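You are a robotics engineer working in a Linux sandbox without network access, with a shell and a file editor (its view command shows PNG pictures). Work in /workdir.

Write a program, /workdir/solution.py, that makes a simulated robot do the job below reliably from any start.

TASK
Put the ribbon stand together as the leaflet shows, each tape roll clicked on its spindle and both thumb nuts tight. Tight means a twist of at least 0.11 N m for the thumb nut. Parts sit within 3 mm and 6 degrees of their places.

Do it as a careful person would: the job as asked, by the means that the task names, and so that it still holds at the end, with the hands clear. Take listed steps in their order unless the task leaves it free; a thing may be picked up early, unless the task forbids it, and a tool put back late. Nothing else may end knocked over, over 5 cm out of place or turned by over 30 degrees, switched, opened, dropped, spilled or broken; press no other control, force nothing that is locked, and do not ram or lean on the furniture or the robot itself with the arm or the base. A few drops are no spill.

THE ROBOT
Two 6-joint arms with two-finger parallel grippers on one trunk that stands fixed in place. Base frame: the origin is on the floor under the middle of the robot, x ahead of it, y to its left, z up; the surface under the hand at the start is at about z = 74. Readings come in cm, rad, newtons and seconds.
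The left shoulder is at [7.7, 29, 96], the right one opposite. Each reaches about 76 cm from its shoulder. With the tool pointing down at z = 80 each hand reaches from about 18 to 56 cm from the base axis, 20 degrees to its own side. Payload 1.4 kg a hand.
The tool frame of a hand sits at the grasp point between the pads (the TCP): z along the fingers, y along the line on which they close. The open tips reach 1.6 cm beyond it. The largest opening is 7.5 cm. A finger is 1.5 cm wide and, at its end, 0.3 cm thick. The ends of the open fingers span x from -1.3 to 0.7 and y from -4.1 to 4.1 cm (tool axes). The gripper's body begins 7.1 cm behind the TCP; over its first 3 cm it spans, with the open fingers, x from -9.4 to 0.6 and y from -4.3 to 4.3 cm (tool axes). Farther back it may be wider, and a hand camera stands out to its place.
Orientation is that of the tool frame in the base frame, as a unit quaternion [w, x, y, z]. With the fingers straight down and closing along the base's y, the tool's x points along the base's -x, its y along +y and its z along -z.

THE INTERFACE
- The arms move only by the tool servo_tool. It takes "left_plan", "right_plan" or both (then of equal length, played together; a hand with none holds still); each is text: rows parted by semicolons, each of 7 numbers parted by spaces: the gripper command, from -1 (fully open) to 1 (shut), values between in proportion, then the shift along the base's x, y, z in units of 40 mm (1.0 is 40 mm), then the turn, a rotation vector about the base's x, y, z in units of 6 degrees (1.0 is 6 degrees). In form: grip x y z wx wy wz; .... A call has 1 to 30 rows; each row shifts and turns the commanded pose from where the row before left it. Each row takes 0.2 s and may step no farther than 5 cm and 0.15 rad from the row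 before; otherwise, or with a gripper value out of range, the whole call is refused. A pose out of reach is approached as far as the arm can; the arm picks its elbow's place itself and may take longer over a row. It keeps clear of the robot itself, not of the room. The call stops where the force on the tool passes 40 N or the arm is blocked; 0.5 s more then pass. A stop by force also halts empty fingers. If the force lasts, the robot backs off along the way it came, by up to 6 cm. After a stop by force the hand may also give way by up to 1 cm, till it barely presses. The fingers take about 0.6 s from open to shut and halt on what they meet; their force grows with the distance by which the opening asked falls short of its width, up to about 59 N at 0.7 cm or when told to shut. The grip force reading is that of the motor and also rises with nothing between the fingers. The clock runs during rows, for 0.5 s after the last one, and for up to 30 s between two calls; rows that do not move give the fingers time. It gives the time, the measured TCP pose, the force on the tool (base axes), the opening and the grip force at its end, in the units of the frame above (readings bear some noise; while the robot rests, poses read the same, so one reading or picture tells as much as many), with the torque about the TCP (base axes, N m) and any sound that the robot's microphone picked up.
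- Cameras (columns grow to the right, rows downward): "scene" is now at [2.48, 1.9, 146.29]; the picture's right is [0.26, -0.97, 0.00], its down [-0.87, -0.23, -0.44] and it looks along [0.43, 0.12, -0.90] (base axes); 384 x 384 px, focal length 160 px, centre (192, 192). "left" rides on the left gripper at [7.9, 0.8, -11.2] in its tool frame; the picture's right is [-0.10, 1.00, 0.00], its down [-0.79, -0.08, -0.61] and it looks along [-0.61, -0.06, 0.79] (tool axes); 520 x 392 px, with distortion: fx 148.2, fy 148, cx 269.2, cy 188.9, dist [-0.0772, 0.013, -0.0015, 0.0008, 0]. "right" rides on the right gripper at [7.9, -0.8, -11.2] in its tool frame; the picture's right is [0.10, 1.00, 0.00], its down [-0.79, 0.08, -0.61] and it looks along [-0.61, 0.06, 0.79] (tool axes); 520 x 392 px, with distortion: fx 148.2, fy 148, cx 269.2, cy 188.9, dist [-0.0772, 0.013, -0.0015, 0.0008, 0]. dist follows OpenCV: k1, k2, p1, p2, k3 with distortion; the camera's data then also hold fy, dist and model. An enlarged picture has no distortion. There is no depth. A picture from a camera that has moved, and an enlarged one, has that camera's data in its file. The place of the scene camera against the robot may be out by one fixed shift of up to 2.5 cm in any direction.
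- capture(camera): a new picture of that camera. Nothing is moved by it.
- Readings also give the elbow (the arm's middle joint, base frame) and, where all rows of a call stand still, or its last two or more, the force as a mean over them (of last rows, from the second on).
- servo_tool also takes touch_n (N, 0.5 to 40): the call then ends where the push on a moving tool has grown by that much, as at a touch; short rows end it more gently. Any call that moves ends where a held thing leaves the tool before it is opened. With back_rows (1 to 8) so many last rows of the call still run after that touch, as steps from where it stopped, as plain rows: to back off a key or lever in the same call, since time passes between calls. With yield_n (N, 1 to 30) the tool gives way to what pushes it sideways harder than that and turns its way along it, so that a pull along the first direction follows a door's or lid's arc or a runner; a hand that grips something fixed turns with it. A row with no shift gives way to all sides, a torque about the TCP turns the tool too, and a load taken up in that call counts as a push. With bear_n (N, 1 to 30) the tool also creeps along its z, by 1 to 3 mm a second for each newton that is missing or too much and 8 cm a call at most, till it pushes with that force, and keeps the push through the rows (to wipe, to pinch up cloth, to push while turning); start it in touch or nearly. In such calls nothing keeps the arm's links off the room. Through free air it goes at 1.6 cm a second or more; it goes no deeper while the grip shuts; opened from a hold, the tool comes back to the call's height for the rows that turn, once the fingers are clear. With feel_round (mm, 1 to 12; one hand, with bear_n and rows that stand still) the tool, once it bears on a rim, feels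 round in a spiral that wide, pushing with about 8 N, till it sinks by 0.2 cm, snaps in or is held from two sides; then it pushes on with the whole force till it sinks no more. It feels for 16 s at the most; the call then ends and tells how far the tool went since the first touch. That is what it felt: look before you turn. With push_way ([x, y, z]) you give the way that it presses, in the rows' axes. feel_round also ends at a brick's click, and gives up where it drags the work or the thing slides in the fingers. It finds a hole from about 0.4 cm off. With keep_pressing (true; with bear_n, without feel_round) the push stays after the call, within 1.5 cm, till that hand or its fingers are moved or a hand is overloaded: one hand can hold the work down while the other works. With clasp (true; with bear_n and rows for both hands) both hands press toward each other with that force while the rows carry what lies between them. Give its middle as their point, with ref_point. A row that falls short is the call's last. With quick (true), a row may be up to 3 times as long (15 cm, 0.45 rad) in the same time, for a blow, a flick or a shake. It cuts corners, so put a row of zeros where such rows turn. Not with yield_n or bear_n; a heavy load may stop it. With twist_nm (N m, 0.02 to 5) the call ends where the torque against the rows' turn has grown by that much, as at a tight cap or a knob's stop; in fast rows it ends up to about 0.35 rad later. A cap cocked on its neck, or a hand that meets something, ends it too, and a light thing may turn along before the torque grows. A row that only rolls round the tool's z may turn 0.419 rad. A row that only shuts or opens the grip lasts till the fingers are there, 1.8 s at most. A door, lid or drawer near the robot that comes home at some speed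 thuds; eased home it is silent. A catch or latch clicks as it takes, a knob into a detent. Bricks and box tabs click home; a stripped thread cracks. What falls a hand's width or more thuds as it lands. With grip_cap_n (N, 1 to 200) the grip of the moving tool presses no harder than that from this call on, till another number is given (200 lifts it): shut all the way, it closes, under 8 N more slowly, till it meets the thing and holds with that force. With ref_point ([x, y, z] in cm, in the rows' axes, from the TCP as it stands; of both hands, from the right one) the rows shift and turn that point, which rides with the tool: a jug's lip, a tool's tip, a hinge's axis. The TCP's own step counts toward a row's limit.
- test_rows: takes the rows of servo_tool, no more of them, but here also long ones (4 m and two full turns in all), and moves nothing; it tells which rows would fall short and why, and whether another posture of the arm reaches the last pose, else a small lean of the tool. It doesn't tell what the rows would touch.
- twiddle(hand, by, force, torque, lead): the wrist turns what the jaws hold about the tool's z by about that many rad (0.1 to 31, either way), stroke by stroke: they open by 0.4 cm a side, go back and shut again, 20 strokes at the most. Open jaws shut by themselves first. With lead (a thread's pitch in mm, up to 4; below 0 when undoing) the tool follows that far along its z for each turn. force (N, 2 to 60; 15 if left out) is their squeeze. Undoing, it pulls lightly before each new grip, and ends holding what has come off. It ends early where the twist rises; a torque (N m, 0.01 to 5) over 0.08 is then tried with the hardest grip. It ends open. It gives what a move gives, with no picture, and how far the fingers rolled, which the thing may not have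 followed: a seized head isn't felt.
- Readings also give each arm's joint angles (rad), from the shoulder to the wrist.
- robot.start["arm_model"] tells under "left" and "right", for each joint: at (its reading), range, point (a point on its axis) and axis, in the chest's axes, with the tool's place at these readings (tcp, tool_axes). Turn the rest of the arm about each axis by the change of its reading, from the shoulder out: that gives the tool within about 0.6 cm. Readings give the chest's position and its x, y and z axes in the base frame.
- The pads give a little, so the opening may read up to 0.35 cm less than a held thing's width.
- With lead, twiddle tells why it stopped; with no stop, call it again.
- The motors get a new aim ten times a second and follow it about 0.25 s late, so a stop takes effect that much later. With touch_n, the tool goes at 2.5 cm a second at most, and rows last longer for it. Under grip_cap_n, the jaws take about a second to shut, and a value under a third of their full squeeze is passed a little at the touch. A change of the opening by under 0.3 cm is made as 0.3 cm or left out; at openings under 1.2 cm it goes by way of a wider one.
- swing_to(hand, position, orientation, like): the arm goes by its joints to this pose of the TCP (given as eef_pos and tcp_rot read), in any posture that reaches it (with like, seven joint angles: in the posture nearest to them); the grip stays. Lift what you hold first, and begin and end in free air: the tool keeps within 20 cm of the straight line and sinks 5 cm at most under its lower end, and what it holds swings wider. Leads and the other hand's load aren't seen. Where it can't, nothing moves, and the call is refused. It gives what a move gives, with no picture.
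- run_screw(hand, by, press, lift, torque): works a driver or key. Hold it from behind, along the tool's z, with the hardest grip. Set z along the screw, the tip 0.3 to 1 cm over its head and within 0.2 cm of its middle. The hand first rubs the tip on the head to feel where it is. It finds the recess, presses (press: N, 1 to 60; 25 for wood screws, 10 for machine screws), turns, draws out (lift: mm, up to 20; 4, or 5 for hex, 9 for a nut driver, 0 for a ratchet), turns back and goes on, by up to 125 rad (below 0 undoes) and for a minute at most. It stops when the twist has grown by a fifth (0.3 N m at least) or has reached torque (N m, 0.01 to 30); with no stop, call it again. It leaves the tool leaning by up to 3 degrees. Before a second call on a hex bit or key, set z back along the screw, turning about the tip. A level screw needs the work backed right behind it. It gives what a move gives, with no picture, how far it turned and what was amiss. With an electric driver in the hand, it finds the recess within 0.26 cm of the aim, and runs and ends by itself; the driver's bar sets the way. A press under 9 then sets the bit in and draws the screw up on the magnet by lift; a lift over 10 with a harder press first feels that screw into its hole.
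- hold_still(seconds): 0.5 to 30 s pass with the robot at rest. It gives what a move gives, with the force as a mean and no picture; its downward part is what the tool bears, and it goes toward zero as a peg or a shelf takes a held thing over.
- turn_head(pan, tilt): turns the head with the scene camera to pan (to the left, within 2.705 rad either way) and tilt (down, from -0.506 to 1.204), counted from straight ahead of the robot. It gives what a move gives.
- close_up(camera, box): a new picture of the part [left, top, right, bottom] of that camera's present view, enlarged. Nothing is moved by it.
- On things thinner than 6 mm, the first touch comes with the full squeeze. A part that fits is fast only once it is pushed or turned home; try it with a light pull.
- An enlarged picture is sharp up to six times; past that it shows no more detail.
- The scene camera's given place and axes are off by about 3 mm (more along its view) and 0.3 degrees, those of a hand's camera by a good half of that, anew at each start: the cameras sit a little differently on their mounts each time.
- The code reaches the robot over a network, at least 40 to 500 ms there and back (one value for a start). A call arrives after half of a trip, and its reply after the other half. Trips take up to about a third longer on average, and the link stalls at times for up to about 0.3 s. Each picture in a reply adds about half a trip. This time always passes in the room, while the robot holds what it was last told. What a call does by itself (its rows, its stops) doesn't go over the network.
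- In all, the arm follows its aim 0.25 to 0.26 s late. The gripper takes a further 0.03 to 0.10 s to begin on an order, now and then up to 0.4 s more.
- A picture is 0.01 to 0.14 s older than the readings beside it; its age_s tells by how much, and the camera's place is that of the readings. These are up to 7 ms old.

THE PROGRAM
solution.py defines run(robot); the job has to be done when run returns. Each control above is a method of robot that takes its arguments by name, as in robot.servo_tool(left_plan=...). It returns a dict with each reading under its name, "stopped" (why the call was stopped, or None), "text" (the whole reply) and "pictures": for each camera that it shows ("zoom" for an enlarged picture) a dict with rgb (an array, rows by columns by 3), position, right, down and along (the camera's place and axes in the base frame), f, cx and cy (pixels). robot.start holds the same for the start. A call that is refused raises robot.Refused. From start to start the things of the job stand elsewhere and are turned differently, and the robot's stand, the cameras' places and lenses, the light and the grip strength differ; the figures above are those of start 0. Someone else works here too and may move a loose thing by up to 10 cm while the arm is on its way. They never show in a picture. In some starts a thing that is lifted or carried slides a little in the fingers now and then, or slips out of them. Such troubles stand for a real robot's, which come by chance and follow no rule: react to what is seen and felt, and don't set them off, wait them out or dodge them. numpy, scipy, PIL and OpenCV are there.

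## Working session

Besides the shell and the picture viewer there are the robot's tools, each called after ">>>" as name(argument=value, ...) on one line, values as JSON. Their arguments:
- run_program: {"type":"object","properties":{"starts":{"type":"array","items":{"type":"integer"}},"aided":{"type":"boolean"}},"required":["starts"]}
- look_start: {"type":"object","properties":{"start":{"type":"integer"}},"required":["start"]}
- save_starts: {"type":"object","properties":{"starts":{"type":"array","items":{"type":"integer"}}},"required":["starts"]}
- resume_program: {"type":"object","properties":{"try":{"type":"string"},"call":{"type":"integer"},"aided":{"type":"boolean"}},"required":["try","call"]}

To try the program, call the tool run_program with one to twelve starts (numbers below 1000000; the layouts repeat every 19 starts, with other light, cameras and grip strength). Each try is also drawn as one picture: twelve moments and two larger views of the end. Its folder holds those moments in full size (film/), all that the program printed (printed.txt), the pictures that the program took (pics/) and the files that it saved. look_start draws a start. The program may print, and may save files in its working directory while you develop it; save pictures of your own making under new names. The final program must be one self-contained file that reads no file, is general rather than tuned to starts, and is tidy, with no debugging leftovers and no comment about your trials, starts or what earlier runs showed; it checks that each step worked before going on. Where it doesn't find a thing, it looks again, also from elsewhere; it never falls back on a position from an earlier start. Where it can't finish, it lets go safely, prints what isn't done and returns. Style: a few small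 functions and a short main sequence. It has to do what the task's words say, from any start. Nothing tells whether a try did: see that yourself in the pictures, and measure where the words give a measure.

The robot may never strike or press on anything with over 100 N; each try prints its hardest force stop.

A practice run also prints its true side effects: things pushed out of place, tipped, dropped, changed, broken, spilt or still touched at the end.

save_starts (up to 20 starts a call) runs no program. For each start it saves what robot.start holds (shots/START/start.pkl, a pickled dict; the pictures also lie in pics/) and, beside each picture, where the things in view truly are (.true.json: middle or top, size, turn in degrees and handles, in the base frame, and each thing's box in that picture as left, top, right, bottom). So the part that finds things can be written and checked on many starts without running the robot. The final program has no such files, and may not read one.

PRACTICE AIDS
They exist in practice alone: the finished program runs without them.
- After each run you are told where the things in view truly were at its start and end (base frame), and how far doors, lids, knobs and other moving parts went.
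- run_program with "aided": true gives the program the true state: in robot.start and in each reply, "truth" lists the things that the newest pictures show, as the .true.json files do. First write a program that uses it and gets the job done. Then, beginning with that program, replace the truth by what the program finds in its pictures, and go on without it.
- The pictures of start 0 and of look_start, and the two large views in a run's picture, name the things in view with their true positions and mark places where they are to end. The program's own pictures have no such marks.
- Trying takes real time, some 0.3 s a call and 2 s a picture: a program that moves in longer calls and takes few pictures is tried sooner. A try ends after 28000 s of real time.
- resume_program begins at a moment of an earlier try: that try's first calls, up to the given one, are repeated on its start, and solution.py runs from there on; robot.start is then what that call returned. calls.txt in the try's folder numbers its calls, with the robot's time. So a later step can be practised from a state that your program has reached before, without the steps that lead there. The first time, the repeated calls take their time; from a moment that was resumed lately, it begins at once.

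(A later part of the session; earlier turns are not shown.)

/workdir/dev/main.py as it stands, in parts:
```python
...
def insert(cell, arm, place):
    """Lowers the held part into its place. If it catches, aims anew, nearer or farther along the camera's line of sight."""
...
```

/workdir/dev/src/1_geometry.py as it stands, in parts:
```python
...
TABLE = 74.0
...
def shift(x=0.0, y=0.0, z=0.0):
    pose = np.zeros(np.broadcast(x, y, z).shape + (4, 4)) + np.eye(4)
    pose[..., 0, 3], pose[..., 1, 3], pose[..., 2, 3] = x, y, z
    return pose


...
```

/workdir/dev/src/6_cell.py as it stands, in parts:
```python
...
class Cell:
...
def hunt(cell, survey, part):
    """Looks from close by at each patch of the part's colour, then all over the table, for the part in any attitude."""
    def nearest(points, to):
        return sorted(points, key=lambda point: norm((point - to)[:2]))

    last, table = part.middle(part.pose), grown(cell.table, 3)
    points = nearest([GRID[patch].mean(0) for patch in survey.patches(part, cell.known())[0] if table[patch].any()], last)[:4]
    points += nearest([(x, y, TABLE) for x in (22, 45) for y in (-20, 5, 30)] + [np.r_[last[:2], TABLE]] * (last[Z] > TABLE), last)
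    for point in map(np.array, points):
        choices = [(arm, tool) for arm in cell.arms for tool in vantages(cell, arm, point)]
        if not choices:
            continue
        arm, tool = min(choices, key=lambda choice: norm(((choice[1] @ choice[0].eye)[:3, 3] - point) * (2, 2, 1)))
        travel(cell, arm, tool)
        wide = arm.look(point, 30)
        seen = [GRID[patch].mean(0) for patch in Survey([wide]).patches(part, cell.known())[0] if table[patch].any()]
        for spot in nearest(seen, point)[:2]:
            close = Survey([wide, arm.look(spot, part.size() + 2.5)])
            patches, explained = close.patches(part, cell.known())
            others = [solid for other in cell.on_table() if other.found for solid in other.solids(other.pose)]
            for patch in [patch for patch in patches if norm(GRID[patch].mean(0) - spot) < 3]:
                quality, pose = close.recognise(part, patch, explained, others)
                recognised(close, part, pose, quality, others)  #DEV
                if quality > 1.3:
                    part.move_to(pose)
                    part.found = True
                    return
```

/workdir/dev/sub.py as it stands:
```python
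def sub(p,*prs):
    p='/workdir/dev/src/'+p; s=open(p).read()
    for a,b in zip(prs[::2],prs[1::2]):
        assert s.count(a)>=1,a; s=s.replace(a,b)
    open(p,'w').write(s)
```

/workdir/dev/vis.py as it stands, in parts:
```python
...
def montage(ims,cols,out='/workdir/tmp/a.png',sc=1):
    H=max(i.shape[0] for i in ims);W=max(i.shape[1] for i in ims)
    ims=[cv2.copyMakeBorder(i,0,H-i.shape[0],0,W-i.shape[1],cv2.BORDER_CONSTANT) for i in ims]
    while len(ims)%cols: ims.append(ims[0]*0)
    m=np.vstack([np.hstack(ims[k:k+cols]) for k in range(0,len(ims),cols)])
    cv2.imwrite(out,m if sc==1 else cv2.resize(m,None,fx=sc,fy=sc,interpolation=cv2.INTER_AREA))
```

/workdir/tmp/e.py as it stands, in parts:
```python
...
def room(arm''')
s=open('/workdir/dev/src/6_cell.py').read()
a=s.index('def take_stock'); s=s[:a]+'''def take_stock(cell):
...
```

```bash
cd /workdir && cat dev/debug.py dev/build.sh dev/sub.py; cat tmp/ev.sh tmp/lg.sh tmp/chk.py tmp/ov.py
```

```text
# ================================================================ DEBUG HOOKS (never in the final file)
import os as _os, pickle as _pk, time as _tm, traceback as _tb
np.set_printoptions(precision=2, suppress=True, linewidth=200)
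class _D: n=0; link=None; cell=None; f=None; fits=0; depth=0; step=0; skip=0; truth={}; quiet=False
def log(*a):
    t=_D.link.readings['t'] if _D.link else 0
    print(f'{_D.n:4d} {t:6.1f} '+'  '*_D.depth,*a,file=_D.f,flush=True)
_call=Link.call
def _c(self,name,**kw):
    _D.link=self; r=_call(self,name,**kw); _D.n+=1
    if r.get('stopped'): log('STOPPED',name,r['stopped'][:150])
    if r.get('heard'): log('HEARD',r['heard'])
    if 'short' in r.get('text','') or 'limit' in r.get('text',''): log('TEXT',[l for l in r['text'].split('\n') if ('short' in l or 'limit' in l) and 'truth' not in l][:2])
    if r.get('truth') and name in('capture','close_up'): _D.truth=r['truth']
    return r
Link.call=_c
def _truth(part,pose):
    key={'reel':'roll'}.get(part.kind,part.kind).replace('flat ',''); c=moved(pose,CLOUDS['roll' if part.kind=='reel' else part.kind]); c=(c.min(0)+c.max(0))/2
    if part.kind in('cheek','base'): c=(pose@{'cheek':[-.9,0,1.95,1],'base':[0,0,4.3,1]}[part.kind])[:3]
    T=[t for t in _D.truth if key in t['name'] and (key!='base' or 'cheek' not in t['name'])]
    if not T: return ''
    t=min(T,key=lambda t:norm(t['centre']-c))
    return f"| true {t['centre']} y{t['yaw']:.0f} t{t['tilt']} err {c-t['centre']}" if norm(t['centre']-c)<6 else ''
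_fit=fit
def fit(views,part,pose,spread,others=()):
    m,share=_fit(views,part,pose,spread,others)
    if views[0].pose[2,3]<130 and not _D.quiet:
        _D.fits+=1; ims=[]
        for v in views:
            im=np.uint8(np.clip(v.rgb[...,::-1]*1.25,0,255)).copy(); e=v.visible(part.edges(),m,part.solids(m)+list(others))
            for u,w in v.pixels(e[:,0],m)-.5: cv2.circle(im,(int(u*4),int(w*4)),2,(0,255,0),-1,cv2.LINE_8,2)
            ims.append(im)
        cv2.putText(ims[0],f'{_D.fits} {part.name} {share:.2f}',(3,14),0,.5,(0,255,255),1); cv2.imwrite(f'ov/{_D.fits:04d}.jpg',np.hstack(ims))
        _pk.dump(dict(views=[(cv2.imencode('.png',np.uint8(v.rgb))[1],v.pose,v.focal,v.centre) for v in views],fingers=[q for p,q in views[0].blinds[1:]],part=_ps(part),pose=pose,spread=spread,m=m,share=share,truth=_D.truth,
            others=[(p.outline,p.low,p.high,p.frame,q) for p,q in others],arms=[(a.pose(),a.load is part) for a in _D.cell.arms]),open(f'ov/{_D.fits:04d}.pkl','wb'))
        log(f'fit#{_D.fits} {part.name} {share:.2f} d',between(pose,m),_truth(part,m))
    return m,share
def _ps(p): return (p.name,p.kind,p.pose,[_ps(r) for r in p.riders])
def _wrap(name,show=lambda a,r:'',owner=None,enter=True):
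    f=getattr(owner,name) if owner else globals()[name]
    def g(*a,**k):
        if enter: log(name,*[getattr(x,'name',getattr(x,'side','')) for x in a])
        _D.depth+=1; n0=_D.n
        try: r=f(*a,**k)
        finally: _D.depth-=1
        s=show(a,r)
        if s: log(name,f'[{_D.n-n0}]',s)
        return r
    setattr(owner,name,g) if owner else globals().__setitem__(name,g)
def _at(arm):
    P=arm.pose(); return f"{P[:3,3]} yaw {heading(P@turn(Y,180)):.0f} tilt {np.degrees(np.arccos(min(1,-P[2,2]))):.0f} F{arm.reading('force')}"
_wrap('route',lambda a,r:f"{a[1].name} {r[0].side} spot {None if r[2] is None else r[2][:2,3]} {np.array(a[0].note[:3])} {a[0].note[3]}",enter=False)
_wrap('pick',lambda a,r:f"{_at(a[1])} w {a[1].reading('grip_width')}")
for _n in('put_down','insert','carry_base','tighten','recover'): _wrap(_n)
_wrap('take_stock',lambda a,r:' '.join(f"{p.name}{p.pose[:2,3].round(1)}{'' if p.found else '?'}" for p in a[0].on_table())+f" yaw {heading(a[0].base.pose):.1f}")
_wrap('calibrate',lambda a,r:f"{[(x.offsets,between(np.eye(4),x.mount)) for x in a[0].arms]} head {between(np.eye(4),a[0].head_error)} base {a[0].base.pose[:2,3]} {heading(a[0].base.pose):.1f} res {abs(a[0].note).max(1)}")
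_wrap('base_site',lambda a,r:f"{r[0][:2,3]} {heading(r[0]):.0f} {[p.name for p in r[2]]} cost {a[0].note:.1f}",enter=False)
_wrap('offset',lambda a,r:f"{a[1].name} [{r:.2f} 0]",enter=False)
for _n in('hunt','hold_out','withdraw','set_aside'): _wrap(_n)
_rec=Survey.recognise
def _r(self,part,patch,explained,others):
    _D.quiet=True
    try: r=_rec(self,part,patch,explained,others)
    finally: _D.quiet=False
    return r
Survey.recognise=_r
def recognised(close,part,pose,q,others):
    fit(close.views[1:],part,pose,np.eye(6)*1e-4,others); log('RECOG',part.name,'q %.2f'%q,'fit#',_D.fits,part.middle(pose),'tilt %.0f'%np.degrees(np.arccos(np.clip(pose[2,2],-1,1))))
    _pk.dump(dict(views=[(cv2.imencode('.png',np.uint8(v.rgb))[1],v.pose,v.focal,v.centre) for v in close.views],fingers=[q for p,q in close.views[0].blinds[1:]],part=part.name,cell=[(p.kind,p.pose,p.found,p.host and p.host.name) for p in _parts(_D.cell)],truth=_D.truth),open(f'ov/rec{_D.fits:04d}.pkl','wb'))
_R=np.random.default_rng(int(_os.getcwd().split('start')[-1]) if 'start' in _os.getcwd() else 0); _dropped=set(); _cross=cross
def cross(cell,arm,goal):
    if _os.path.exists('/workdir/dev/DROPS') and arm.load and arm.load.name not in _dropped and arm.load.kind in open('/workdir/dev/DROPS').read().split():
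        _dropped.add(arm.load.name); u=_R.choice([0,.3,.6,.8,1,1]); start=arm.pose(); g=stepped(start,u*between(start,goal)); g[2,3]=max(goal[2,3],start[2,3])+_R.uniform(0,3)*(u<1)
        if u: _cross(cell,arm,g)
        arm.grip(7.5); arm.grip(0); log('DROPPED',arm.load.name,u,arm.pose()[:3,3]); raise Failed('test drop')
    _cross(cell,arm,goal)
_wrap('wiggle',lambda a,r:f"{a[1]} {_at(a[0])}",owner=Arm,enter=False)
if _os.path.exists('/workdir/dev/NONUTS'): tighten=lambda cell,nut:None
_wrap('roll_tool',lambda a,r:f"{a[1]:.0f} {_at(a[0])} T{a[0].reading('ft_torque')} w{a[0].reading('grip_width')}" if a[1]>0 else '',enter=False)
_wrap('lower',lambda a,r:f"left {r:.2f} err {between(a[0].pose(),a[1])} F{a[0].reading('force')} lead {a[0].lead().round(1)}",owner=Arm,enter=False)
_wrap('cross',lambda a,r:f"{a[1].side} err {between(a[1].pose(),a[2])} q {a[1].joints().round()} lead {a[1].lead().round(1)}",enter=False)
_mh=measure_hold
def measure_hold(arm,view,slack):
    h=arm.hold; r=_mh(arm,view,slack); d=between(arm.pose()@h,arm.pose()@arm.hold)
    if norm(d[:3])>.5 or norm(d[3:5])>6: log('SLID',arm.load.name,d.round(1))
    return r
def _parts(c): return [c.base,c.tray,*c.rolls,*c.spools,*c.nuts,*c.cheeks,c.bar,*c.rings,*c.spindles]
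def _save(c):
    _pk.dump(dict(n=_D.n,step=_D.step,arms=[(a.offsets,a.mount,a.opening,a.command) for a in c.arms],rest=(c.head_error,c.fixed,c.table),
        parts=[(p.kind,p.pose,p.found,p.host and p.host.name) for p in _parts(c)]),open(f'st/{_D.n}.pkl','wb'))
def _load(c,path):
    s=_pk.load(open(path,'rb')); _D.skip=s['step']; _D.n=s['n']; c.head_error,c.fixed,c.table=s['rest']; N={p.name:p for p in _parts(c)}
    for a,v in zip(c.arms,s['arms']): a.offsets,a.mount,a.opening,a.command=v
    for p,(k,pose,f,h) in zip(_parts(c),s['parts']): p.kind,p.pose,p.found=k,pose,f; p.ride_on(N.get(h))
_persist=persist
class _Stop(Exception): pass
def persist(cell,step,*a):
    if _D.cell is None:
        _D.cell=cell
        if RESUME:
            _load(cell,RESUME)
            if 'pictures' in cell.link.robot.start: pass
    _D.step+=1
    if _D.step<_D.skip: return
    if STEPS and _D.step>STEPS: raise _Stop()
    _save(cell); log('=====',_D.step,step.__name__,*[getattr(x,'name','') for x in a],'real %.0f'%(_tm.time()-_D.t0))
    return _persist(cell,step,*a)
_run=run
def run(robot):
    _D.f=open('out.txt','w'); _D.t0=_tm.time(); _os.makedirs('ov',exist_ok=True); _os.makedirs('st',exist_ok=True)
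    if RESUME:
        s=_pk.load(open(_os.path.dirname(RESUME)+'/start.pkl','rb')); robot.start['pictures']=s['pictures']; eyes=s['eyes']; init=Arm.__init__
        def _i(self,link,side): init(self,link,side); self.eye=eyes[side]
        Arm.__init__=_i
    c=Cell(robot); _pk.dump(dict(pictures=robot.start['pictures'],eyes={a.side:a.eye for a in c.arms}),open('st/start.pkl','wb'))
    try: _run(robot)
    except _Stop: pass
    except Exception: log('CRASH',_tb.format_exc()); print('CRASH')
    try:
        c=_D.cell; seen={}
        for q in [p.pose[:3,3] for p in c.nuts]+[c.base.pose[:3,3]]:
            eye=c.head_error@camera_pose(c.link.call('capture',camera='scene')['pictures']['scene'])
            for rad in(3,16):
                c.link.zoom('scene',eye,q,rad)
                for t in _D.truth: seen[(t['name'],tuple(t['centre']))]=t
        _pk.dump(list(seen.values()),open('st/end.pkl','wb'))
    except Exception: log('endcheck',_tb.format_exc())
    log('END real %.0f'%(_tm.time()-_D.t0))
#!/bin/sh
# build.sh [steps [resume.pkl]] -> dev/main.py, and solution.py with debug hooks
cd /workdir; cat dev/src/*.py > dev/main.py
{ cat dev/main.py dev/debug.py; echo "STEPS=${1:-0}; RESUME='${2:+/workdir/runs/$2}'"; } > solution.py
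def sub(p,*prs):
    p='/workdir/dev/src/'+p; s=open(p).read()
    for a,b in zip(prs[::2],prs[1::2]):
        assert s.count(a)>=1,a; s=s.replace(a,b)
    open(p,'w').write(s)
#!/bin/sh
# ev.sh RUN : compact event list
for d in /workdir/runs/$1*; do echo "## $(basename $d)"; python3 - $d/out.txt <<'P'
import sys,re
o=[]
for l in open(sys.argv[1]):
    w=l.split()
    if not w: continue
    if '=====' in l: o.append('['+w[0]+' '+' '.join(w[4:-2]).replace('install ','').replace(' spool','').replace(' roll','')+']')
    elif 'FAILED' in l and 'test drop' not in l: o.append(w[0]+' FAIL:'+' '.join(w[3:]))
    elif 'STOPPED' in l and 'torque grew' not in l: o.append(w[0]+' STOP:'+l.split('):')[-1][:70].strip())
    elif 'HEARD' in l: o.append(' '.join(w[3:]))
    elif 'TEXT' in l: o.append('T:'+l.split('(row')[-1].split(':')[1][:24].replace('the arm would meet','').strip())
    elif 'RECOG' in l or 'DROPPED' in l: o.append(' '.join(w[2:]).replace('[ ','['))
    elif 'test drop' in l: pass
    elif 'SLID' in l: o.append(w[0]+' '+' '.join(w[2:]))
    elif 'CRASH' in l: o.append(w[0]+' CRASH')
    elif 'END' in l: o.append('END '+w[1])
    elif ' wiggle' in l: o.append('w')
    elif ' offset' in l:
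        v=[float(x) for x in re.findall(r'inf|[\d.]+',l.split('[')[-1])]
        if v[0]>.3 or v[1]>6: o.append(f'off{v}')
t=' '.join(o); t=re.sub(r'(T:the )+','T:body ',t); t=re.sub(r'(\[\d+ [^\]]*\] (snap |w )?)+(\[\d+ [a-z][^\]]*\])',r'\3',t); print(t.replace('; the commanded pose is now the measured',''))
P
done
#!/bin/sh
# lg.sh RUN_START from to [width]
awk -v a=$2 -v b=$3 '$1>=a && $1<=b' /workdir/runs/$1*/out.txt | sed -E 's/^ *([0-9]+) +[0-9.]+ +/\1 /; s/ +/ /g; s/\[ /[/g; s/ \]/]/g; s/([-[ ])0\./\1./g' | cut -c1-${4:-170}
"""chk.py RUN : end state against the leaflet, from the truth saved by the debug hook"""
import sys,glob,pickle,numpy as np
G={'cheek':[(x,-.4,78.1) for x in(-11.2,-7.6,-4)],'bar':[(-7.6,-5.1,80)],'red tape':[(-9.35,1.8,80.2)],'green tape':[(-5.75,1.8,80.2)],'spindle':[(-9.35,1.8,80.2),(-5.75,1.8,80.2)],
'pink':[(1.8,.5,77.3)],'gold':[(9.3,.5,77.3)],'purple':[(1.8,.5,80.3)],'teal':[(9.3,.5,80.3)],'spacer':[(1.8,.5,78.8),(9.3,.5,78.8)],'nut':[(1.8,.5,82.5),(9.3,.5,82.5)]}
for d in sorted(sum([glob.glob(f'/workdir/runs/{a}*') for a in sys.argv[1:]],[])):
    try: T=pickle.load(open(d+'/st/end.pkl','rb'))
    except Exception: print(d[14:],'no end'); continue
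    b=[t for t in T if 'base' in t['name']][0]; a=np.radians(b['yaw']); R=np.array([[np.cos(a),np.sin(a),0],[-np.sin(a),np.cos(a),0],[0,0,1]]); o=[];w=0
    for k,gs in G.items():
        for g in gs:
            e=[(np.linalg.norm(R@(np.array(t['centre'])-[*b['centre'][:2],0])-g),t['tilt']) for t in T if k in t['name']]
            e,tl=min(e) if e else (9,0); tl=min(abs(tl-q) for q in(0,90,180))
            if e>.28 or tl>3: o.append(f'{k}:{e:.2f}/{tl}')
            w=max(w,e)
    print(d[14:],'worst %.2f'%w,' '.join(o)[:150])
import sys,cv2,glob; sys.path.insert(0,'/workdir/dev'); from vis import montage
# ov.py RUN cols scale n n-m ...
d=glob.glob(f'/workdir/runs/{sys.argv[1]}*')[0]; ims=[]
for a in sys.argv[4:]:
    first=a.endswith('a'); a=a.rstrip('a'); lo,_,hi=a.partition('-')
    for n in range(int(lo),int(hi or lo)+1):
        im=cv2.imread(f'{d}/ov/{n:04d}.jpg'); ims+=[im[:,k:k+520] for k in range(0,520 if first else im.shape[1],520)]
montage(ims,int(sys.argv[2]),sc=float(sys.argv[3]))
```

```bash
cd /workdir && python3 - <<'E'
import sys; sys.path.insert(0,'dev')
from sub import sub
sub('6_cell.py',"""    points += nearest([(x, y, TABLE) for x in (22, 45) for y in (-20, 5, 30)] + [np.r_[last[:2], TABLE]] * (last[Z] > TABLE), last)
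    for point in map(np.array, points):""","""    points += nearest([last.clip((22, -40, TABLE), (70, 50, TABLE)), *shift(*np.mgrid[22:46:23, -20:31:25].reshape(2, -1), TABLE)[:, :3, 3]], last)
    for point in points:""")
E
sh dev/build.sh 7; sh tmp/ev.sh 043; sh tmp/lg.sh 043_start16 0 100 200 | head -40
```

```text
## 043_start1
[41 cheek 1] DROPPED cheek 1 0.6 [45.26 -1.56 86.38] 69 CRASH END 89.0
## 043_start16
[0 g] T:body [40 g] 48 CRASH END 74.3
## 043_start3
[42 cheek 1] DROPPED cheek 1 1.0 [40.63 17.73 83.63] 77 CRASH END 112.8
## 043_start6
[45 cheek 1] DROPPED cheek 1 0.6 [43.51 -0.23 84.55] 71 CRASH END 97.5
0 ===== 1 g real 0
0 calibrate 
2 cross [1] left err [-.03 .1 .11 -.23 -.46 -.] q [-44. 3. 97. 80. 91. -44.] lead [. . . . . .]
3 cross [1] right err [-.19 .18 . .46 -.23 .] q [-44. 3. 96. 80. 91. -44.] lead [. . . . . .]
11 cross [1] left err [-.07 -.36 -.17 .36 -.37 -.35] q [-10. -7. 121. 68. 56. -92.] lead [. . . . . .]
12 fit#1 base .92 d [-1.93 .15 .11 -1.34 2.89 -.97] | true [38.9, 13.8, 78.3] y-98 t0 err [-.65 -1.25 .1]
15 cross [3] left err [-.12 .07 .07 .18 -.06 -.06] q [6. 47. 54. 73. 68. -73.] lead [. . . . . .]
16 fit#2 base .97 d [.31 .78 -.17 -.52 -1.3 -.03] | true [38.9, 13.8, 78.3] y-98 t0 err [1.38 .4 -.17]
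17 TEXT ["left hand out of reach, approached as far as the arm can: row 15 (row 15: the arm would meet the robot's body; short by 1.0 cm and .035 rad)"]
18 TEXT ["left hand out of reach, approached as far as the arm can: row 1 (row 1: the arm would meet the robot's body; short by 1.6 cm and .035 rad)"]
18 cross [2] left err [-1.19 .1 -.74 -.67 -.27 1.87] q [11. -30. 148. 30. 84. -10.] lead [. . . . . .]
19 fit#3 base .84 d [-.05 .11 -.27 .42 1.04 -.11] | true [38.9, 13.8, 78.3] y-98 t0 err [1.2 -.29 -.27]
21 cross [2] left err [.01 .25 -.05 .35 -.01 .24] q [50. -12. 137. 22. 96. 9.] lead [. . . . . .]
22 fit#4 base .90 d [.02 -.08 .01 -.29 .29 .13] | true [38.9, 13.8, 78.3] y-98 t0 err [1.66 -.3 .01]
23 cross [1] left err [-.26 -.18 -.07 -.02 .05 .24] q [63. 37. 63. 79. 124. 89.] lead [. . . . . .]
24 fit#5 base .89 d [-.26 -. .03 -.1 .75 -.16] | true [38.9, 13.8, 78.3] y-98 t0 err [1.44 -.13 .03]
25 cross [1] left err [-.17 .28 .1 -.32 .31 -.57] q [-44. 3. 98. 79. 90. -43.] lead [. . . . . .]
27 cross [2] right err [.08 .03 -.49 -.28 -.03 -.06] q [36. 51. 49. 57. 69. -41.] lead [. . . . . .]
28 fit#6 base .85 d [-1.45 .29 .22 -.28 -.7 2.23] | true [38.9, 13.8, 78.3] y-98 t0 err [.11 .21 .22]
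29 cross [1] right err [.08 -.45 .68 -.13 -.5 .01] q [63. 34. 72. 61. 84. -22.] lead [. . . . . .]
30 fit#7 base .89 d [-.22 .62 -.06 .36 1.23 -.37] | true [38.9, 13.8, 78.3] y-98 t0 err [1.35 .24 -.06]
31 cross [1] right err [.08 .2 .03 .53 -.6 -.41] q [61. 9. 104. 45. 116. 47.] lead [. . . . . .]
32 fit#8 base .91 d [.44 -.73 -.17 -.37 .43 -.71] | true [38.9, 13.8, 78.3] y-98 t0 err [1.77 -1.39 -.17]
33 cross [1] right err [-.2 .15 -.31 .2 .89 -.08] q [40. 31. 71. 79. 89. 56.] lead [. . . . . .]
34 fit#9 base .84 d [-.24 .03 -.09 -.21 .99 -.19] | true [38.9, 13.8, 78.3] y-98 t0 err [1.07 -.78 -.09]
39 cross [5] right err [-.02 .1 .46 .43 -.23 .35] q [66. 52. 47. 76. 116. 77.] lead [. . . . . .]
40 fit#10 base .88 d [.17 .42 .34 .41 -.11 .09] | true [38.9, 13.8, 78.3] y-98 t0 err [1.38 -.45 .34]
40 calibrate [40] [(array([.95, .08, -.33, -3.1 , 1.18, 1.33]), array([-.05, -.04, -.01, -.1 , -.07, -.06])), (array([-1.26, .31, .39, -.87, .45, 1.87]), array([-.03, -.21, -.43, -.12, .01, .04]))] he
40 ===== 2 g real 67
40 take_stock 
41 cross [1] right err [-.1 .24 -.28 -.02 .03 .27] q [-45. 4. 96. 81. 90. -45.] lead [. . . . . .]
48 hunt nut 2
48 CRASH Traceback (most recent call last):
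57 END real 83
```

```bash
cd /workdir && for d in runs/041* runs/043*; do echo -n "$(basename $d) "; grep 'fit#10 ' $d/out.txt | sed 's/.*err//'; done; diff <(sed -n '/^def viewpoints/,/^def adjust/p' tmp/src_041/6_cell.py) <(sed -n '/^def vantages/,/^def adjust/p' dev/src/6_cell.py)
```

```text
041_start400  [1.   0.56 0.24]
041_start402  [-0.14  0.83  0.29]
041_start403  [0.01 0.78 0.21]
041_start404  [-0.62 -0.53  0.06]
041_start405  [-0.06 -0.32  0.5 ]
041_start406  [1.06 1.89 0.15]
041_start408  [ 0.45  0.7  -0.04]
041_start409  [ 0.36 -0.85 -0.3 ]
041_start410  [ 0.65 -1.8  -0.2 ]
041_start411  [ 0.95 -2.13 -0.1 ]
041_start412  [ 0.12 -0.05  0.22]
041_start415  [ 0.55 -0.15  0.49]
043_start1  [ 1.22  0.6  -0.  ]
043_start16  [ 1.38 -0.45  0.34]
043_start3  [-0.16  0.67  0.01]
043_start6  [-0.31 -0.12  0.16]
1,4c1,4
< def viewpoints(cell, arm, count):
<     """Unlike postures from which the hand's camera has the base in full view."""
<     low, high = (25, -25, 89, -70, -5), (55, 35, 96, 70, 35)
<     x, y, z, yaw, pitch = cell.random.uniform(low, high, (4000, 5)).T
---
> def vantages(cell, arm, point):
>     """Poses of the tool from which the hand's camera has this point in full view."""
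>     low, high = (25, point[Y] - 30, 89, -70, -10), (58, point[Y] + 30, 96, 70, 35)
>     x, y, z, yaw, pitch = cell.random.uniform(low, high, (5000, 5)).T
6,8c6,13
<     across, down, ahead, _ = (inv(tools @ arm.eye) @ cell.base.pose[:, 3]).T
<     tools = tools[(abs(across) < 0.55 * ahead) & (abs(down / ahead + 0.4) < 0.25) & (ahead < 36) & (reach(arm, tools) > 0.6)]
<     tools = tools[room(arm, arm.inverse(tools), hand_balls(arm, WIDE_OPEN), cell.obstacles(None)) > 2.9]
---
>     across, down, ahead, _ = (inv(tools @ arm.eye) @ np.r_[point, 1]).T
>     tools = tools[(abs(across) < 0.55 * ahead) & (abs(down / ahead + 0.45) < 0.25) & (ahead < 36) & (reach(arm, tools) > 0.6)]
>     return tools[room(arm, arm.inverse(tools), hand_balls(arm, WIDE_OPEN), cell.obstacles(None)) > 2.9]
> 
> 
> def viewpoints(cell, arm, count):
>     """Unlike postures from which to look at the base."""
>     tools = vantages(cell, arm, cell.base.pose[:3, 3])
```

>>> run_program(starts=[1,6,3,16], aided=true)

```text
start 1: the program ran to its end; ended at 671 s after 620 calls; force stops 0; side effects: rs bar is still touched; picture: runs/044_start1/film.png
truly, at the start (base frame, cm): ribbon stand base middle [39.5, -0.5, 78.3], turned -92.0 degrees; stand cheek middle [49.0, -20.7, 77.7], turned -94.0 degrees; stand cheek middle [48.7, -24.8, 77.7], turned -94.0 degrees; stand cheek middle [48.3, -29.0, 77.7], turned -94.0 degrees; tear bar middle [40.0, -25.2, 76.5], turned -94.0 degrees; tape spindle middle [35.5, -20.8, 77.0], turned -94.0 degrees; tape spindle middle [35.0, -28.3, 77.0], turned -94.0 degrees; pink ribbon spool middle [24.7, 20.1, 75.1], turned -43.0 degrees; gold ribbon spool middle [53.8, 17.6, 75.1], turned -79.0 degrees; purple ribbon spool middle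 [41.9, 23.0, 75.1], turned -143.0 degrees; teal ribbon spool middle [41.4, 32.5, 75.1], turned 16.0 degrees; spacer ring middle [29.5, -20.4, 77.0], turned -94.0 degrees; spacer ring middle [29.0, -27.9, 77.0], turned -94.0 degrees; red tape roll middle [26.9, 8.4, 74.9], turned -87.0 degrees; green tape roll middle [26.4, -8.9, 74.9], turned -110.0 degrees; thumb nut middle [55.1, 9.7, 74.9], turned 99.0 degrees
truly, at the end (base frame, cm): ribbon stand base middle [33.5, 1.9, 78.3], turned -59.0 degrees; stand cheek middle [27.4, 11.3, 78.1], turned -59.0 degrees; stand cheek middle [29.3, 8.2, 78.1], turned -60.0 degrees; stand cheek middle [34.5, 3.2, 76.7], turned -76.0 degrees; tear bar middle [19.5, -49.9, 100.6], turned 180.0 degrees; tape spindle middle [35.5, -20.9, 77.0], turned -94.0 degrees; tape spindle middle [34.9, -28.4, 77.0], turned -94.0 degrees; pink ribbon spool middle [24.7, 20.1, 75.1], turned -43.0 degrees; gold ribbon spool middle [53.8, 17.6, 75.1], turned -79.0 degrees; purple ribbon spool middle [41.9, 23.0, 75.1], turned -143.0 degrees; teal ribbon spool middle [41.4, 32.5, 75.1], turned 16.0 degrees; spacer ring middle [29.6, -20.4, 77.0], turned -95.0 degrees; spacer ring middle [29.0, -27.9, 77.0], turned -94.0 degrees; red tape roll middle [20.4, 5.6, 74.9], turned -89.0 degrees; green tape roll middle [26.4, -8.9, 74.9], turned -110.0 degrees; thumb nut middle [55.1, 9.7, 74.9], turned 99.0 degrees
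Stopped: something is in the way of the bar 1. Not done: bar 1, red roll, green roll, pink spool, gold spool, ring 1, ring 2, purple spool, teal spool, nut 1, nut 2.

start 6: the program ran to its end; ended at 134 s after 129 calls; force stops 0; side effects: none; picture: runs/044_start6/film.png
truly, at the start (base frame, cm): ribbon stand base middle [40.5, 1.0, 78.3], turned -90.0 degrees; stand cheek middle [47.3, -17.5, 77.7], turned -91.0 degrees; stand cheek middle [47.3, -21.7, 77.7], turned -91.0 degrees; stand cheek middle [47.2, -25.9, 77.7], turned -91.0 degrees; tear bar middle [38.7, -22.6, 76.5], turned -91.0 degrees; tape spindle middle [33.9, -18.5, 77.0], turned -91.0 degrees; tape spindle middle [33.8, -26.0, 77.0], turned -91.0 degrees; pink ribbon spool middle [44.6, 23.5, 75.1], turned 146.0 degrees; gold ribbon spool middle [55.8, 7.8, 75.1], turned 173.0 degrees; purple ribbon spool middle [34.7, 31.4, 75.1], turned 113.0 degrees; teal ribbon spool middle [60.9, 29.7, 75.1], turned -2.0 degrees; spacer ring middle [27.9, -18.4, 77.0], turned -91.0 degrees; spacer ring middle [27.8, -25.9, 77.0], turned -91.0 degrees; red tape roll middle [22.4, 26.8, 74.9], turned -89.0 degrees; green tape roll middle [23.8, 2.8, 74.9], turned -83.0 degrees; thumb nut middle [36.5, 19.2, 74.9], turned 82.0 degrees
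truly, at the end (base frame, cm): ribbon stand base middle [40.5, 1.0, 78.3], turned -90.0 degrees; stand cheek middle [44.7, 1.0, 79.3], turned -89.0 degrees; stand cheek middle [47.3, -21.7, 77.7], turned -91.0 degrees; stand cheek middle [47.2, -25.9, 77.7], turned -91.0 degrees; tear bar middle [38.7, -22.6, 76.5], turned -91.0 degrees; tape spindle middle [33.9, -18.5, 77.0], turned -91.0 degrees; tape spindle middle [33.8, -26.0, 77.0], turned -91.0 degrees; pink ribbon spool middle [44.6, 23.5, 75.1], turned 146.0 degrees; gold ribbon spool middle [55.8, 7.8, 75.1], turned 173.0 degrees; purple ribbon spool middle [34.7, 31.4, 75.1], turned 113.0 degrees; teal ribbon spool middle [60.9, 29.7, 75.1], turned -2.0 degrees; spacer ring middle [27.9, -18.4, 77.0], turned -91.0 degrees; spacer ring middle [27.8, -25.9, 77.0], turned -91.0 degrees; red tape roll middle [22.4, 26.8, 74.9], turned -89.0 degrees; green tape roll middle [23.8, 2.8, 74.9], turned -83.0 degrees; thumb nut middle [36.5, 19.2, 74.9], turned 82.0 degrees
Stopped: no hand can get at the cheek 1. Not done: cheek 1, cheek 2, cheek 3, bar 1, red roll, green roll, pink spool, gold spool, ring 1, ring 2, purple spool, teal spool, nut 1, nut 2.

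start 3: the program ran to its end; ended at 830 s after 591 calls; force stops 0; side effects: none; picture: runs/044_start3/film.png
truly, at the start (base frame, cm): ribbon stand base middle [40.5, 6.0, 78.3], turned -90.0 degrees; stand cheek middle [44.5, -14.2, 77.7], turned -87.0 degrees; stand cheek middle [44.7, -18.4, 77.7], turned -87.0 degrees; stand cheek middle [44.9, -22.6, 77.7], turned -87.0 degrees; tear bar middle [36.2, -19.7, 76.5], turned -87.0 degrees; tape spindle middle [31.2, -16.0, 77.0], turned -87.0 degrees; tape spindle middle [31.5, -23.5, 77.0], turned -87.0 degrees; pink ribbon spool middle [41.8, 25.6, 75.1], turned 112.0 degrees; gold ribbon spool middle [48.2, 35.6, 75.1], turned 55.0 degrees; purple ribbon spool middle [26.4, 25.9, 75.1], turned 65.0 degrees; teal ribbon spool middle [26.1, 35.2, 75.1], turned 58.0 degrees; spacer ring middle [25.2, -16.2, 77.0], turned -87.0 degrees; spacer ring middle [25.5, -23.7, 77.0], turned -87.0 degrees; red tape roll middle [24.9, 11.1, 74.9], turned 41.0 degrees; green tape roll middle [20.6, 0.4, 74.9], turned -110.0 degrees; thumb nut middle [53.1, 9.9, 74.9], turned -113.0 degrees
truly, at the end (base frame, cm): ribbon stand base middle [40.4, 5.9, 78.3], turned -90.0 degrees; stand cheek middle [40.1, 17.2, 78.1], turned -90.0 degrees; stand cheek middle [40.1, 13.5, 78.1], turned -90.0 degrees; stand cheek middle [40.0, 9.9, 78.1], turned -90.0 degrees; tear bar middle [35.5, 13.6, 80.0], turned -90.0 degrees; tape spindle middle [31.2, -16.0, 77.0], turned -88.0 degrees; tape spindle middle [31.5, -23.5, 77.0], turned -88.0 degrees; pink ribbon spool middle [41.8, 25.7, 75.1], turned 112.0 degrees; gold ribbon spool middle [48.2, 35.6, 75.1], turned 55.0 degrees; purple ribbon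 spool middle [26.4, 25.9, 75.1], turned 65.0 degrees; teal ribbon spool middle [26.1, 35.2, 75.1], turned 58.0 degrees; spacer ring middle [25.2, -16.3, 77.0], turned -88.0 degrees; spacer ring middle [25.5, -23.7, 77.0], turned -88.0 degrees; red tape roll middle [24.9, 11.1, 74.9], turned 41.0 degrees; green tape roll middle [20.6, 0.4, 74.9], turned -110.0 degrees; thumb nut middle [53.1, 9.9, 74.9], turned -113.0 degrees

start 16: the program ran to its end; ended at 1460 s after 867 calls; force stops 0; side effects: none; picture: runs/044_start16/film.png
truly, at the start (base frame, cm): ribbon stand base middle [38.9, 13.8, 78.3], turned -98.0 degrees; stand cheek middle [42.7, -8.5, 77.7], turned -91.0 degrees; stand cheek middle [42.6, -12.7, 77.7], turned -91.0 degrees; stand cheek middle [42.5, -16.9, 77.7], turned -91.0 degrees; tear bar middle [34.0, -13.5, 76.5], turned -91.0 degrees; tape spindle middle [29.2, -9.4, 77.0], turned -91.0 degrees; tape spindle middle [29.1, -16.9, 77.0], turned -91.0 degrees; pink ribbon spool middle [36.0, 43.5, 75.1], turned -84.0 degrees; gold ribbon spool middle [55.1, 37.8, 75.1], turned -146.0 degrees; purple ribbon spool middle [37.4, 33.6, 75.1], turned 154.0 degrees; teal ribbon spool middle [56.9, 14.1, 75.1], turned -77.0 degrees; spacer ring middle [23.2, -9.2, 77.0], turned -91.0 degrees; spacer ring middle [23.1, -16.7, 77.0], turned -91.0 degrees; red tape roll middle [22.6, 15.6, 74.9], turned 159.0 degrees; green tape roll middle [21.9, 5.2, 74.9], turned -147.0 degrees; thumb nut middle [25.7, 23.7, 74.9], turned -64.0 degrees
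truly, at the end (base frame, cm): ribbon stand base middle [38.9, 13.8, 78.3], turned -98.0 degrees; stand cheek middle [40.0, 24.9, 78.1], turned -97.0 degrees; stand cheek middle [39.5, 21.4, 78.1], turned -97.0 degrees; stand cheek middle [39.0, 17.8, 78.1], turned -98.0 degrees; tear bar middle [34.4, 7.2, 77.7], turned -94.0 degrees; tape spindle middle [29.2, -9.4, 77.0], turned -91.0 degrees; tape spindle middle [29.1, -16.9, 77.0], turned -91.0 degrees; pink ribbon spool middle [36.0, 43.5, 75.1], turned -84.0 degrees; gold ribbon spool middle [55.1, 37.8, 75.1], turned -146.0 degrees; purple ribbon spool middle [37.4, 33.6, 75.1], turned 154.0 degrees; teal ribbon spool middle [56.9, 14.1, 75.1], turned -77.0 degrees; spacer ring middle [23.2, -9.2, 77.0], turned -91.0 degrees; spacer ring middle [23.1, -16.7, 77.0], turned -91.0 degrees; red tape roll middle [22.6, 15.6, 74.9], turned 159.0 degrees; green tape roll middle [21.9, 5.2, 74.9], turned -147.0 degrees; thumb nut middle [25.7, 23.7, 74.9], turned -64.0 degrees
Stopped: no hand can get at the bar 1. Not done: bar 1, red roll, green roll, pink spool, gold spool, ring 1, ring 2, purple spool, teal spool, nut 1, nut 2.
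```

```bash
cd /workdir && sh tmp/ev.sh 044
```

```text
## 044_start1
[39 cheek 1] DROPPED cheek 1 0.6 [45.21 -1.79 86.35] RECOG cheek 1 q 1.82 fit# 13 [48.42 4.63 76.78] tilt 99 T:joint 4 at its end (1 i [173 cheek 2] DROPPED cheek 2 0.8 [42.83 0.63 83.77] RECOG cheek 2 q 1.63 fit# 30 [42.96 0.62 79.49] tilt 1 [239 cheek 3] DROPPED cheek 3 1.0 [41.36 3.67 83.01] RECOG cheek 3 q 1.76 fit# 41 [40.17 3.74 78.44] tilt 0 [315 bar 1] DROPPED bar 1 1.0 [35.57 5.76 86.46] RECOG bar 1 q 1.13 fit# 52 [41.42 8.75 77.92] tilt 23 RECOG bar 1 q 1.49 fit# 53 [35.92 7.63 80.81] tilt 45 367 FAIL:the bar 1 can't be handed over T:body 456 FAIL:the base is not where it was T:body 512 FAIL:something is in the way of the bar 1 T:body 568 FAIL:something is in the way of the bar 1 T:body T:joint 4 at its end (1 i 579 SLID bar 1 [-0.6 -0.5 1.4 -5.1 7.5 -0.8] 586 FAIL:something is in the way of the bar 1 598 FAIL:something is in the way of the bar 1 603 SLID bar 1 [-0. -0.2 0.7 -7. 4.6 -0.7] 609 FAIL:something is in the way of the bar 1 END 670.1
## 044_start16
[0 g] T:body [38 g] RECOG nut 2 q 1.21 fit# 11 [19.93 24.25 74.69] tilt 43 RECOG nut 2 q 1.73 fit# 12 [20.01 24.31 74.68] tilt 1 [53 cheek 1] DROPPED cheek 1 0.8 [42.56 17.87 84.87] RECOG nut 2 q 1.96 fit# 15 [20.07 24.17 74.68] tilt 10 RECOG cheek 1 q 1.68 fit# 16 [42.58 20.53 76.8 ] tilt 92 [203 cheek 2] DROPPED cheek 2 0.8 [42.26 14.28 83.71] RECOG nut 2 q 1.94 fit# 36 [19.98 24.27 74.74] tilt 3 RECOG cheek 2 q 1.62 fit# 37 [44.16 13.67 79.23] tilt 0 [286 cheek 3] DROPPED cheek 3 0.8 [31.56 6.81 83.86] RECOG nut 2 q 1.23 fit# 53 [19.78 24.36 75.14] tilt 129 RECOG nut 2 q 0.68 fit# 54 [75.07 -6.2 75.38] tilt 153 RECOG nut 2 q 1.33 fit# 55 [19.74 24.21 74.86] tilt 45 RECOG cheek 3 q 1.03 fit# 56 [27.96 0.83 76.91] tilt 172 RECOG cheek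 3 q 0.60 fit# 57 [43.06 -42.34 78.16] tilt 155 RECOG cheek 3 q 1.25 fit# 58 [70.04 -50.74 82.44] tilt 67 RECOG cheek 3 q 0.52 fit# 59 [40.89 -42.78 78.4 ] tilt 18 RECOG cheek 3 q 1.15 fit# 60 [73.73 -50.62 79.37] tilt 116 RECOG cheek 3 q 0.92 fit# 61 [28.11 2.28 81.44] tilt 50 RECOG cheek 3 q 0.73 fit# 62 [27.16 2.8 78.44] tilt 163 RECOG cheek 3 q 0.77 fit# 63 [63.84 31.37 79.14] tilt 26 RECOG cheek 3 q 0.87 fit# 64 [59.01 -40.76 77.02] tilt 65 RECOG cheek 3 q 1.87 fit# 65 [29.7 1.45 75.94] tilt 66 374 SLID cheek 3 [ 0.1 0.7 0.2 0.4 -0.9 5.1] w w w w [509 bar 1] DROPPED bar 1 0.6 [35.88 9.46 86.66] RECOG nut 2 q 1.22 fit# 87 [19.67 24.15 74.35] tilt 38 RECOG nut 2 q 0.88 fit# 88 [75.09 -6.79 74.95] tilt 153 RECOG nut 2 q 1.26 fit# 89 [19.73 24.33 74.62] tilt 46 RECOG nut 2 q 0.86 fit# 90 [74.44 -6.09 75.26] tilt 151 RECOG nut 2 q 1.84 fit# 91 [20.06 24.22 74.72] tilt 0 RECOG bar 1 q 0.81 fit# 92 [36.53 6.95 83.98] tilt 53 RECOG bar 1 q 0.56 fit# 93 [26.73 4.16 79.7 ] tilt 27 RECOG bar 1 q 0.60 fit# 94 [23.06 2.75 77.27] tilt 40 RECOG bar 1 q 0.42 fit# 95 [25.78 3.3 75.77] tilt 10 RECOG bar 1 q 0.71 fit# 96 [22.67 13.96 79.84] tilt 29 RECOG bar 1 q 0.36 fit# 97 [23.21 3.05 78.95] tilt 176 RECOG bar 1 q 0.90 fit# 98 [42.28 18.06 76.6 ] tilt 16 RECOG bar 1 q 1.02 fit# 99 [42.9 23.13 77.24] tilt 43 RECOG bar 1 q 0.67 fit# 100 [22.11 6.98 76.94] tilt 37 RECOG bar 1 q 0.49 fit# 101 [22.28 -13.32 77.79] tilt 129 RECOG bar 1 q 0.98 fit# 102 [35.74 6.86 78.07] tilt 5 RECOG bar 1 q 1.05 fit# 103 [39.72 19.33 78.26] tilt 23 RECOG bar 1 q 0.69 fit# 104 [21.87 6.2 78.92] tilt 19 RECOG bar 1 q 0.97 fit# 105 [17.96 5.3 75.77] tilt 63 RECOG bar 1 q 1.00 fit# 106 [39.34 22.31 76.92] tilt 47 RECOG bar 1 q 0.83 fit# 107 [18.43 23.06 76.88] tilt 51 RECOG bar 1 q 0.76 fit# 108 [24.2 18.52 78.64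] tilt 115 RECOG bar 1 q 0.74 fit# 109 [53.81 -35.87 83.32] tilt 121 RECOG bar 1 q 0.69 fit# 110 [27.24 1.82 77.6 ] tilt 131 RECOG bar 1 q 1.11 fit# 111 [17.54 1.59 76.38] tilt 80 603 FAIL:the bar 1 or its place was not found RECOG nut 2 q 1.86 fit# 112 [19.8 24.24 74.85] tilt 1 RECOG bar 1 q 0.98 fit# 113 [35.57 6.74 77.92] tilt 1 RECOG bar 1 q 0.97 fit# 114 [39.75 20.58 76.44] tilt 19 RECOG bar 1 q 0.59 fit# 115 [23.42 2.9 75.34] tilt 34 RECOG bar 1 q 0.42 fit# 116 [27.51 3.41 77.41] tilt 24 RECOG bar 1 q 1.25 fit# 117 [16.22 3.79 78.17] tilt 128 RECOG bar 1 q 1.02 fit# 118 [18.27 10.48 82.8 ] tilt 109 RECOG bar 1 q 1.19 fit# 119 [41.57 18.61 76.57] tilt 68 RECOG bar 1 q 0.81 fit# 120 [20.18 20.39 78.57] tilt 107 RECOG bar 1 q 0.54 fit# 121 [22.42 6.67 77.13] tilt 18 RECOG bar 1 q 1.24 fit# 122 [42.29 22.37 76.42] tilt 4 RECOG bar 1 q 0.96 fit# 123 [39.09 20.22 79.59] tilt 38 RECOG bar 1 q 0.51 fit# 124 [23.12 16.13 78.25] tilt 119 RECOG bar 1 q 0.68 fit# 125 [50.71 -37.64 82.03] tilt 64 RECOG bar 1 q 0.82 fit# 126 [17.69 -14.36 79.2 ] tilt 17 RECOG bar 1 q 0.62 fit# 127 [22.48 1.47 78.05] tilt 134 672 FAIL:the bar 1 or its place was not found RECOG nut 2 q 1.26 fit# 128 [19.7 24.09 74.69] tilt 48 RECOG nut 2 q 0.82 fit# 129 [74.55 -6.18 75.2 ] tilt 154 RECOG nut 2 q 1.90 fit# 130 [19.97 24.25 74.74] tilt 3 RECOG bar 1 q 1.43 fit# 131 [40.62 18.69 79.48] tilt 27 696 FAIL:the bar 1 is not where it was RECOG nut 2 q 1.27 fit# 134 [19.86 24.02 74.45] tilt 42 RECOG nut 2 q 1.19 fit# 135 [19.82 24.26 74.69] tilt 44 RECOG nut 2 q 1.89 fit# 136 [19.88 24.24 74.77] tilt 1 RECOG bar 1 q 1.16 fit# 137 [41.04 19.35 78.39] tilt 59 RECOG bar 1 q 1.00 fit# 138 [41.68 22.35 77.95] tilt 126 RECOG bar 1 q 1.21 fit# 139 [41.57 22.5 81.11] tilt 19 RECOG bar 1 q 1.14 fit# 140 [41. 19.76 81.23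] tilt 30 RECOG bar 1 q 1.04 fit# 141 [40.92 17.92 77.33] tilt 9 RECOG bar 1 q 0.85 fit# 142 [43.02 24.01 76.58] tilt 23 RECOG bar 1 q 1.04 fit# 143 [41.62 22.95 77.36] tilt 62 RECOG bar 1 q 1.06 fit# 144 [35.53 6.82 77.62] tilt 0 RECOG bar 1 q 1.10 fit# 145 [40.24 18.94 80.17] tilt 16 RECOG bar 1 q 1.11 fit# 146 [40.18 23.66 75.6 ] tilt 29 RECOG bar 1 q 1.17 fit# 147 [35.4 6.13 77.11] tilt 2 RECOG bar 1 q 0.57 fit# 148 [26.91 18.76 79.88] tilt 111 RECOG bar 1 q 0.63 fit# 149 [24.17 2.82 76.45] tilt 33 RECOG bar 1 q 0.37 fit# 150 [26.15 6. 76.21] tilt 37 RECOG bar 1 q 0.55 fit# 151 [17.43 18.32 77.05] tilt 39 RECOG bar 1 q 0.43 fit# 152 [25.28 17.98 79.08] tilt 164 RECOG bar 1 q 0.57 fit# 153 [23.46 2.63 75.31] tilt 5 RECOG bar 1 q 0.99 fit# 154 [19.75 7.07 82.25] tilt 106 RECOG bar 1 q 0.73 fit# 155 [51.71 -33.16 80.79] tilt 34 RECOG bar 1 q 1.22 fit# 156 [35.28 6.53 77.54] tilt 0 RECOG bar 1 q 0.72 fit# 157 [19.02 -13.87 75.79] tilt 5 760 FAIL:the bar 1 or its place was not found RECOG nut 2 q 1.48 fit# 158 [19.96 24.01 74.98] tilt 170 RECOG bar 1 q 1.15 fit# 159 [41.81 19.28 77.13] tilt 52 RECOG bar 1 q 1.08 fit# 160 [42.24 22.93 77.4 ] tilt 61 RECOG bar 1 q 1.01 fit# 161 [42.6 21.92 78.43] tilt 23 RECOG bar 1 q 0.92 fit# 162 [39.86 18.43 76.67] tilt 25 RECOG bar 1 q 1.00 fit# 163 [42.81 23.82 77.78] tilt 20 RECOG bar 1 q 1.09 fit# 164 [42.14 18.24 77.8 ] tilt 24 RECOG bar 1 q 1.03 fit# 165 [42.3 22.76 77.1 ] tilt 53 RECOG bar 1 q 1.20 fit# 166 [39.52 19.46 76.53] tilt 71 RECOG bar 1 q 1.00 fit# 167 [41. 22.53 79.64] tilt 154 RECOG bar 1 q 0.97 fit# 168 [40.14 22.22 76.39] tilt 30 RECOG bar 1 q 0.95 fit# 169 [35.27 6.11 77.03] tilt 2 RECOG bar 1 q 1.00 fit# 170 [36.01 6.7 77.98] tilt 14 RECOG bar 1 q 0.94 fit# 171 [35.34 6.58 77.76] tilt 12 RECOG bar 1 q 0.46 fit# 172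 [24.02 15.93 78.64] tilt 26 RECOG bar 1 q 0.68 fit# 173 [18.36 16.3 81.45] tilt 93 RECOG bar 1 q 0.57 fit# 174 [22.55 7.18 75.79] tilt 13 RECOG bar 1 q 0.89 fit# 175 [51.83 -33.94 82.56] tilt 71 RECOG bar 1 q 0.96 fit# 176 [35.08 1.87 78.18] tilt 30 RECOG bar 1 q 0.98 fit# 177 [35.28 6.37 77.69] tilt 1 RECOG bar 1 q 1.12 fit# 178 [17.9 -13.6 75.82] tilt 139 RECOG bar 1 q 1.03 fit# 179 [18.4 0.87 77.38] tilt 78 819 FAIL:the bar 1 or its place was not found RECOG nut 2 q 1.23 fit# 180 [20.02 24.24 75.16] tilt 53 RECOG nut 2 q 0.90 fit# 181 [76.36 -6.39 75. ] tilt 153 RECOG nut 2 q 1.23 fit# 182 [19.87 24.34 75.06] tilt 130 RECOG nut 2 q 1.48 fit# 183 [19.86 24.22 75.04] tilt 174 RECOG bar 1 q 1.05 fit# 184 [40.37 17.9 76.64] tilt 172 RECOG bar 1 q 1.39 fit# 185 [40.54 22.96 78.47] tilt 20 843 FAIL:no hand can get at the bar 1 RECOG nut 2 q 1.93 fit# 186 [20.01 24.2 74.76] tilt 3 856 FAIL:no hand can get at the bar 1 END 1457.6
## 044_start3
[44 cheek 1] DROPPED cheek 1 1.0 [40.55 17.71 83.59] RECOG cheek 1 q 1.84 fit# 13 [40.25 20.85 76.36] tilt 102 w [196 cheek 2] DROPPED cheek 2 0.0 [45.27 -18.16 81.5 ] 215 SLID cheek 2 [-0.3 -1.4 -1.3 0.7 0.6 0.5] [269 cheek 3] 284 STOP:the held thing left the tool 284 FAIL:the right arm was stopped on its way RECOG cheek 3 q 1.80 fit# 54 [45.37 -19.14 76.21] tilt 88 313 SLID cheek 3 [ 0.5 0.3 0. -0.5 0.5 1.3] [373 bar 1] DROPPED bar 1 0.8 [35.38 5.18 88.21] RECOG bar 1 q 1.07 fit# 71 [36.75 7.16 77.93] tilt 91 RECOG bar 1 q 1.05 fit# 72 [39.75 15.64 79.56] tilt 23 RECOG bar 1 q 0.54 fit# 73 [23.87 9.51 76.8 ] tilt 11 RECOG bar 1 q 1.11 fit# 74 [40.15 15.64 80.93] tilt 15 RECOG bar 1 q 0.52 fit# 75 [20.17 0.56 80.28] tilt 52 RECOG bar 1 q 0.66 fit# 76 [17.97 -2.01 76.9 ] tilt 15 RECOG bar 1 q 1.43 fit# 77 [36.82 7.3 78.78] tilt 111 480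 FAIL:the bar 1 is not between the fingers RECOG bar 1 q 1.14 fit# 80 [37.58 9.54 79.02] tilt 73 RECOG bar 1 q 0.88 fit# 81 [41.66 15.72 76.26] tilt 140 RECOG bar 1 q 0.67 fit# 82 [18.62 0.12 76.94] tilt 159 RECOG bar 1 q 1.16 fit# 83 [37.4 9.71 79.33] tilt 82 RECOG bar 1 q 0.61 fit# 84 [40.13 10.01 76.43] tilt 6 RECOG bar 1 q 0.57 fit# 85 [18.8 0.78 78.94] tilt 136 RECOG bar 1 q 0.68 fit# 86 [18. 3.28 81.68] tilt 133 RECOG bar 1 q 1.71 fit# 87 [36.04 6.97 78.54] tilt 90 547 SLID bar 1 [-0.2 0.5 0.4 -1.2 -1. 15. ] END 826.5
## 044_start6
[41 cheek 1] DROPPED cheek 1 0.6 [43.41 -0.14 84.4 ] RECOG cheek 1 q 1.80 fit# 13 [45.35 0.16 77.91] tilt 173 73 FAIL:no hand can get at the cheek 1 85 FAIL:no hand can get at the cheek 1 92 FAIL:no hand can get at the cheek 1 99 FAIL:no hand can get at the cheek 1 106 FAIL:no hand can get at the cheek 1 113 FAIL:no hand can get at the cheek 1 120 FAIL:no hand can get at the cheek 1 END 117.7
```

```bash
cd /workdir && python3 - <<'E'
import sys,cv2; sys.path.insert(0,'dev'); from vis import montage
L=[('044_start6',13),('044_start1',52),('044_start1',53),('044_start16',92),('044_start16',102),('044_start16',131),('044_start3',71),('044_start3',77),('044_start3',87)]
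montage([cv2.imread(f'runs/{r}/ov/{n:04d}.jpg')[:,:520] for r,n in L],3,sc=1.0)
E
```

```text
(no output)
```

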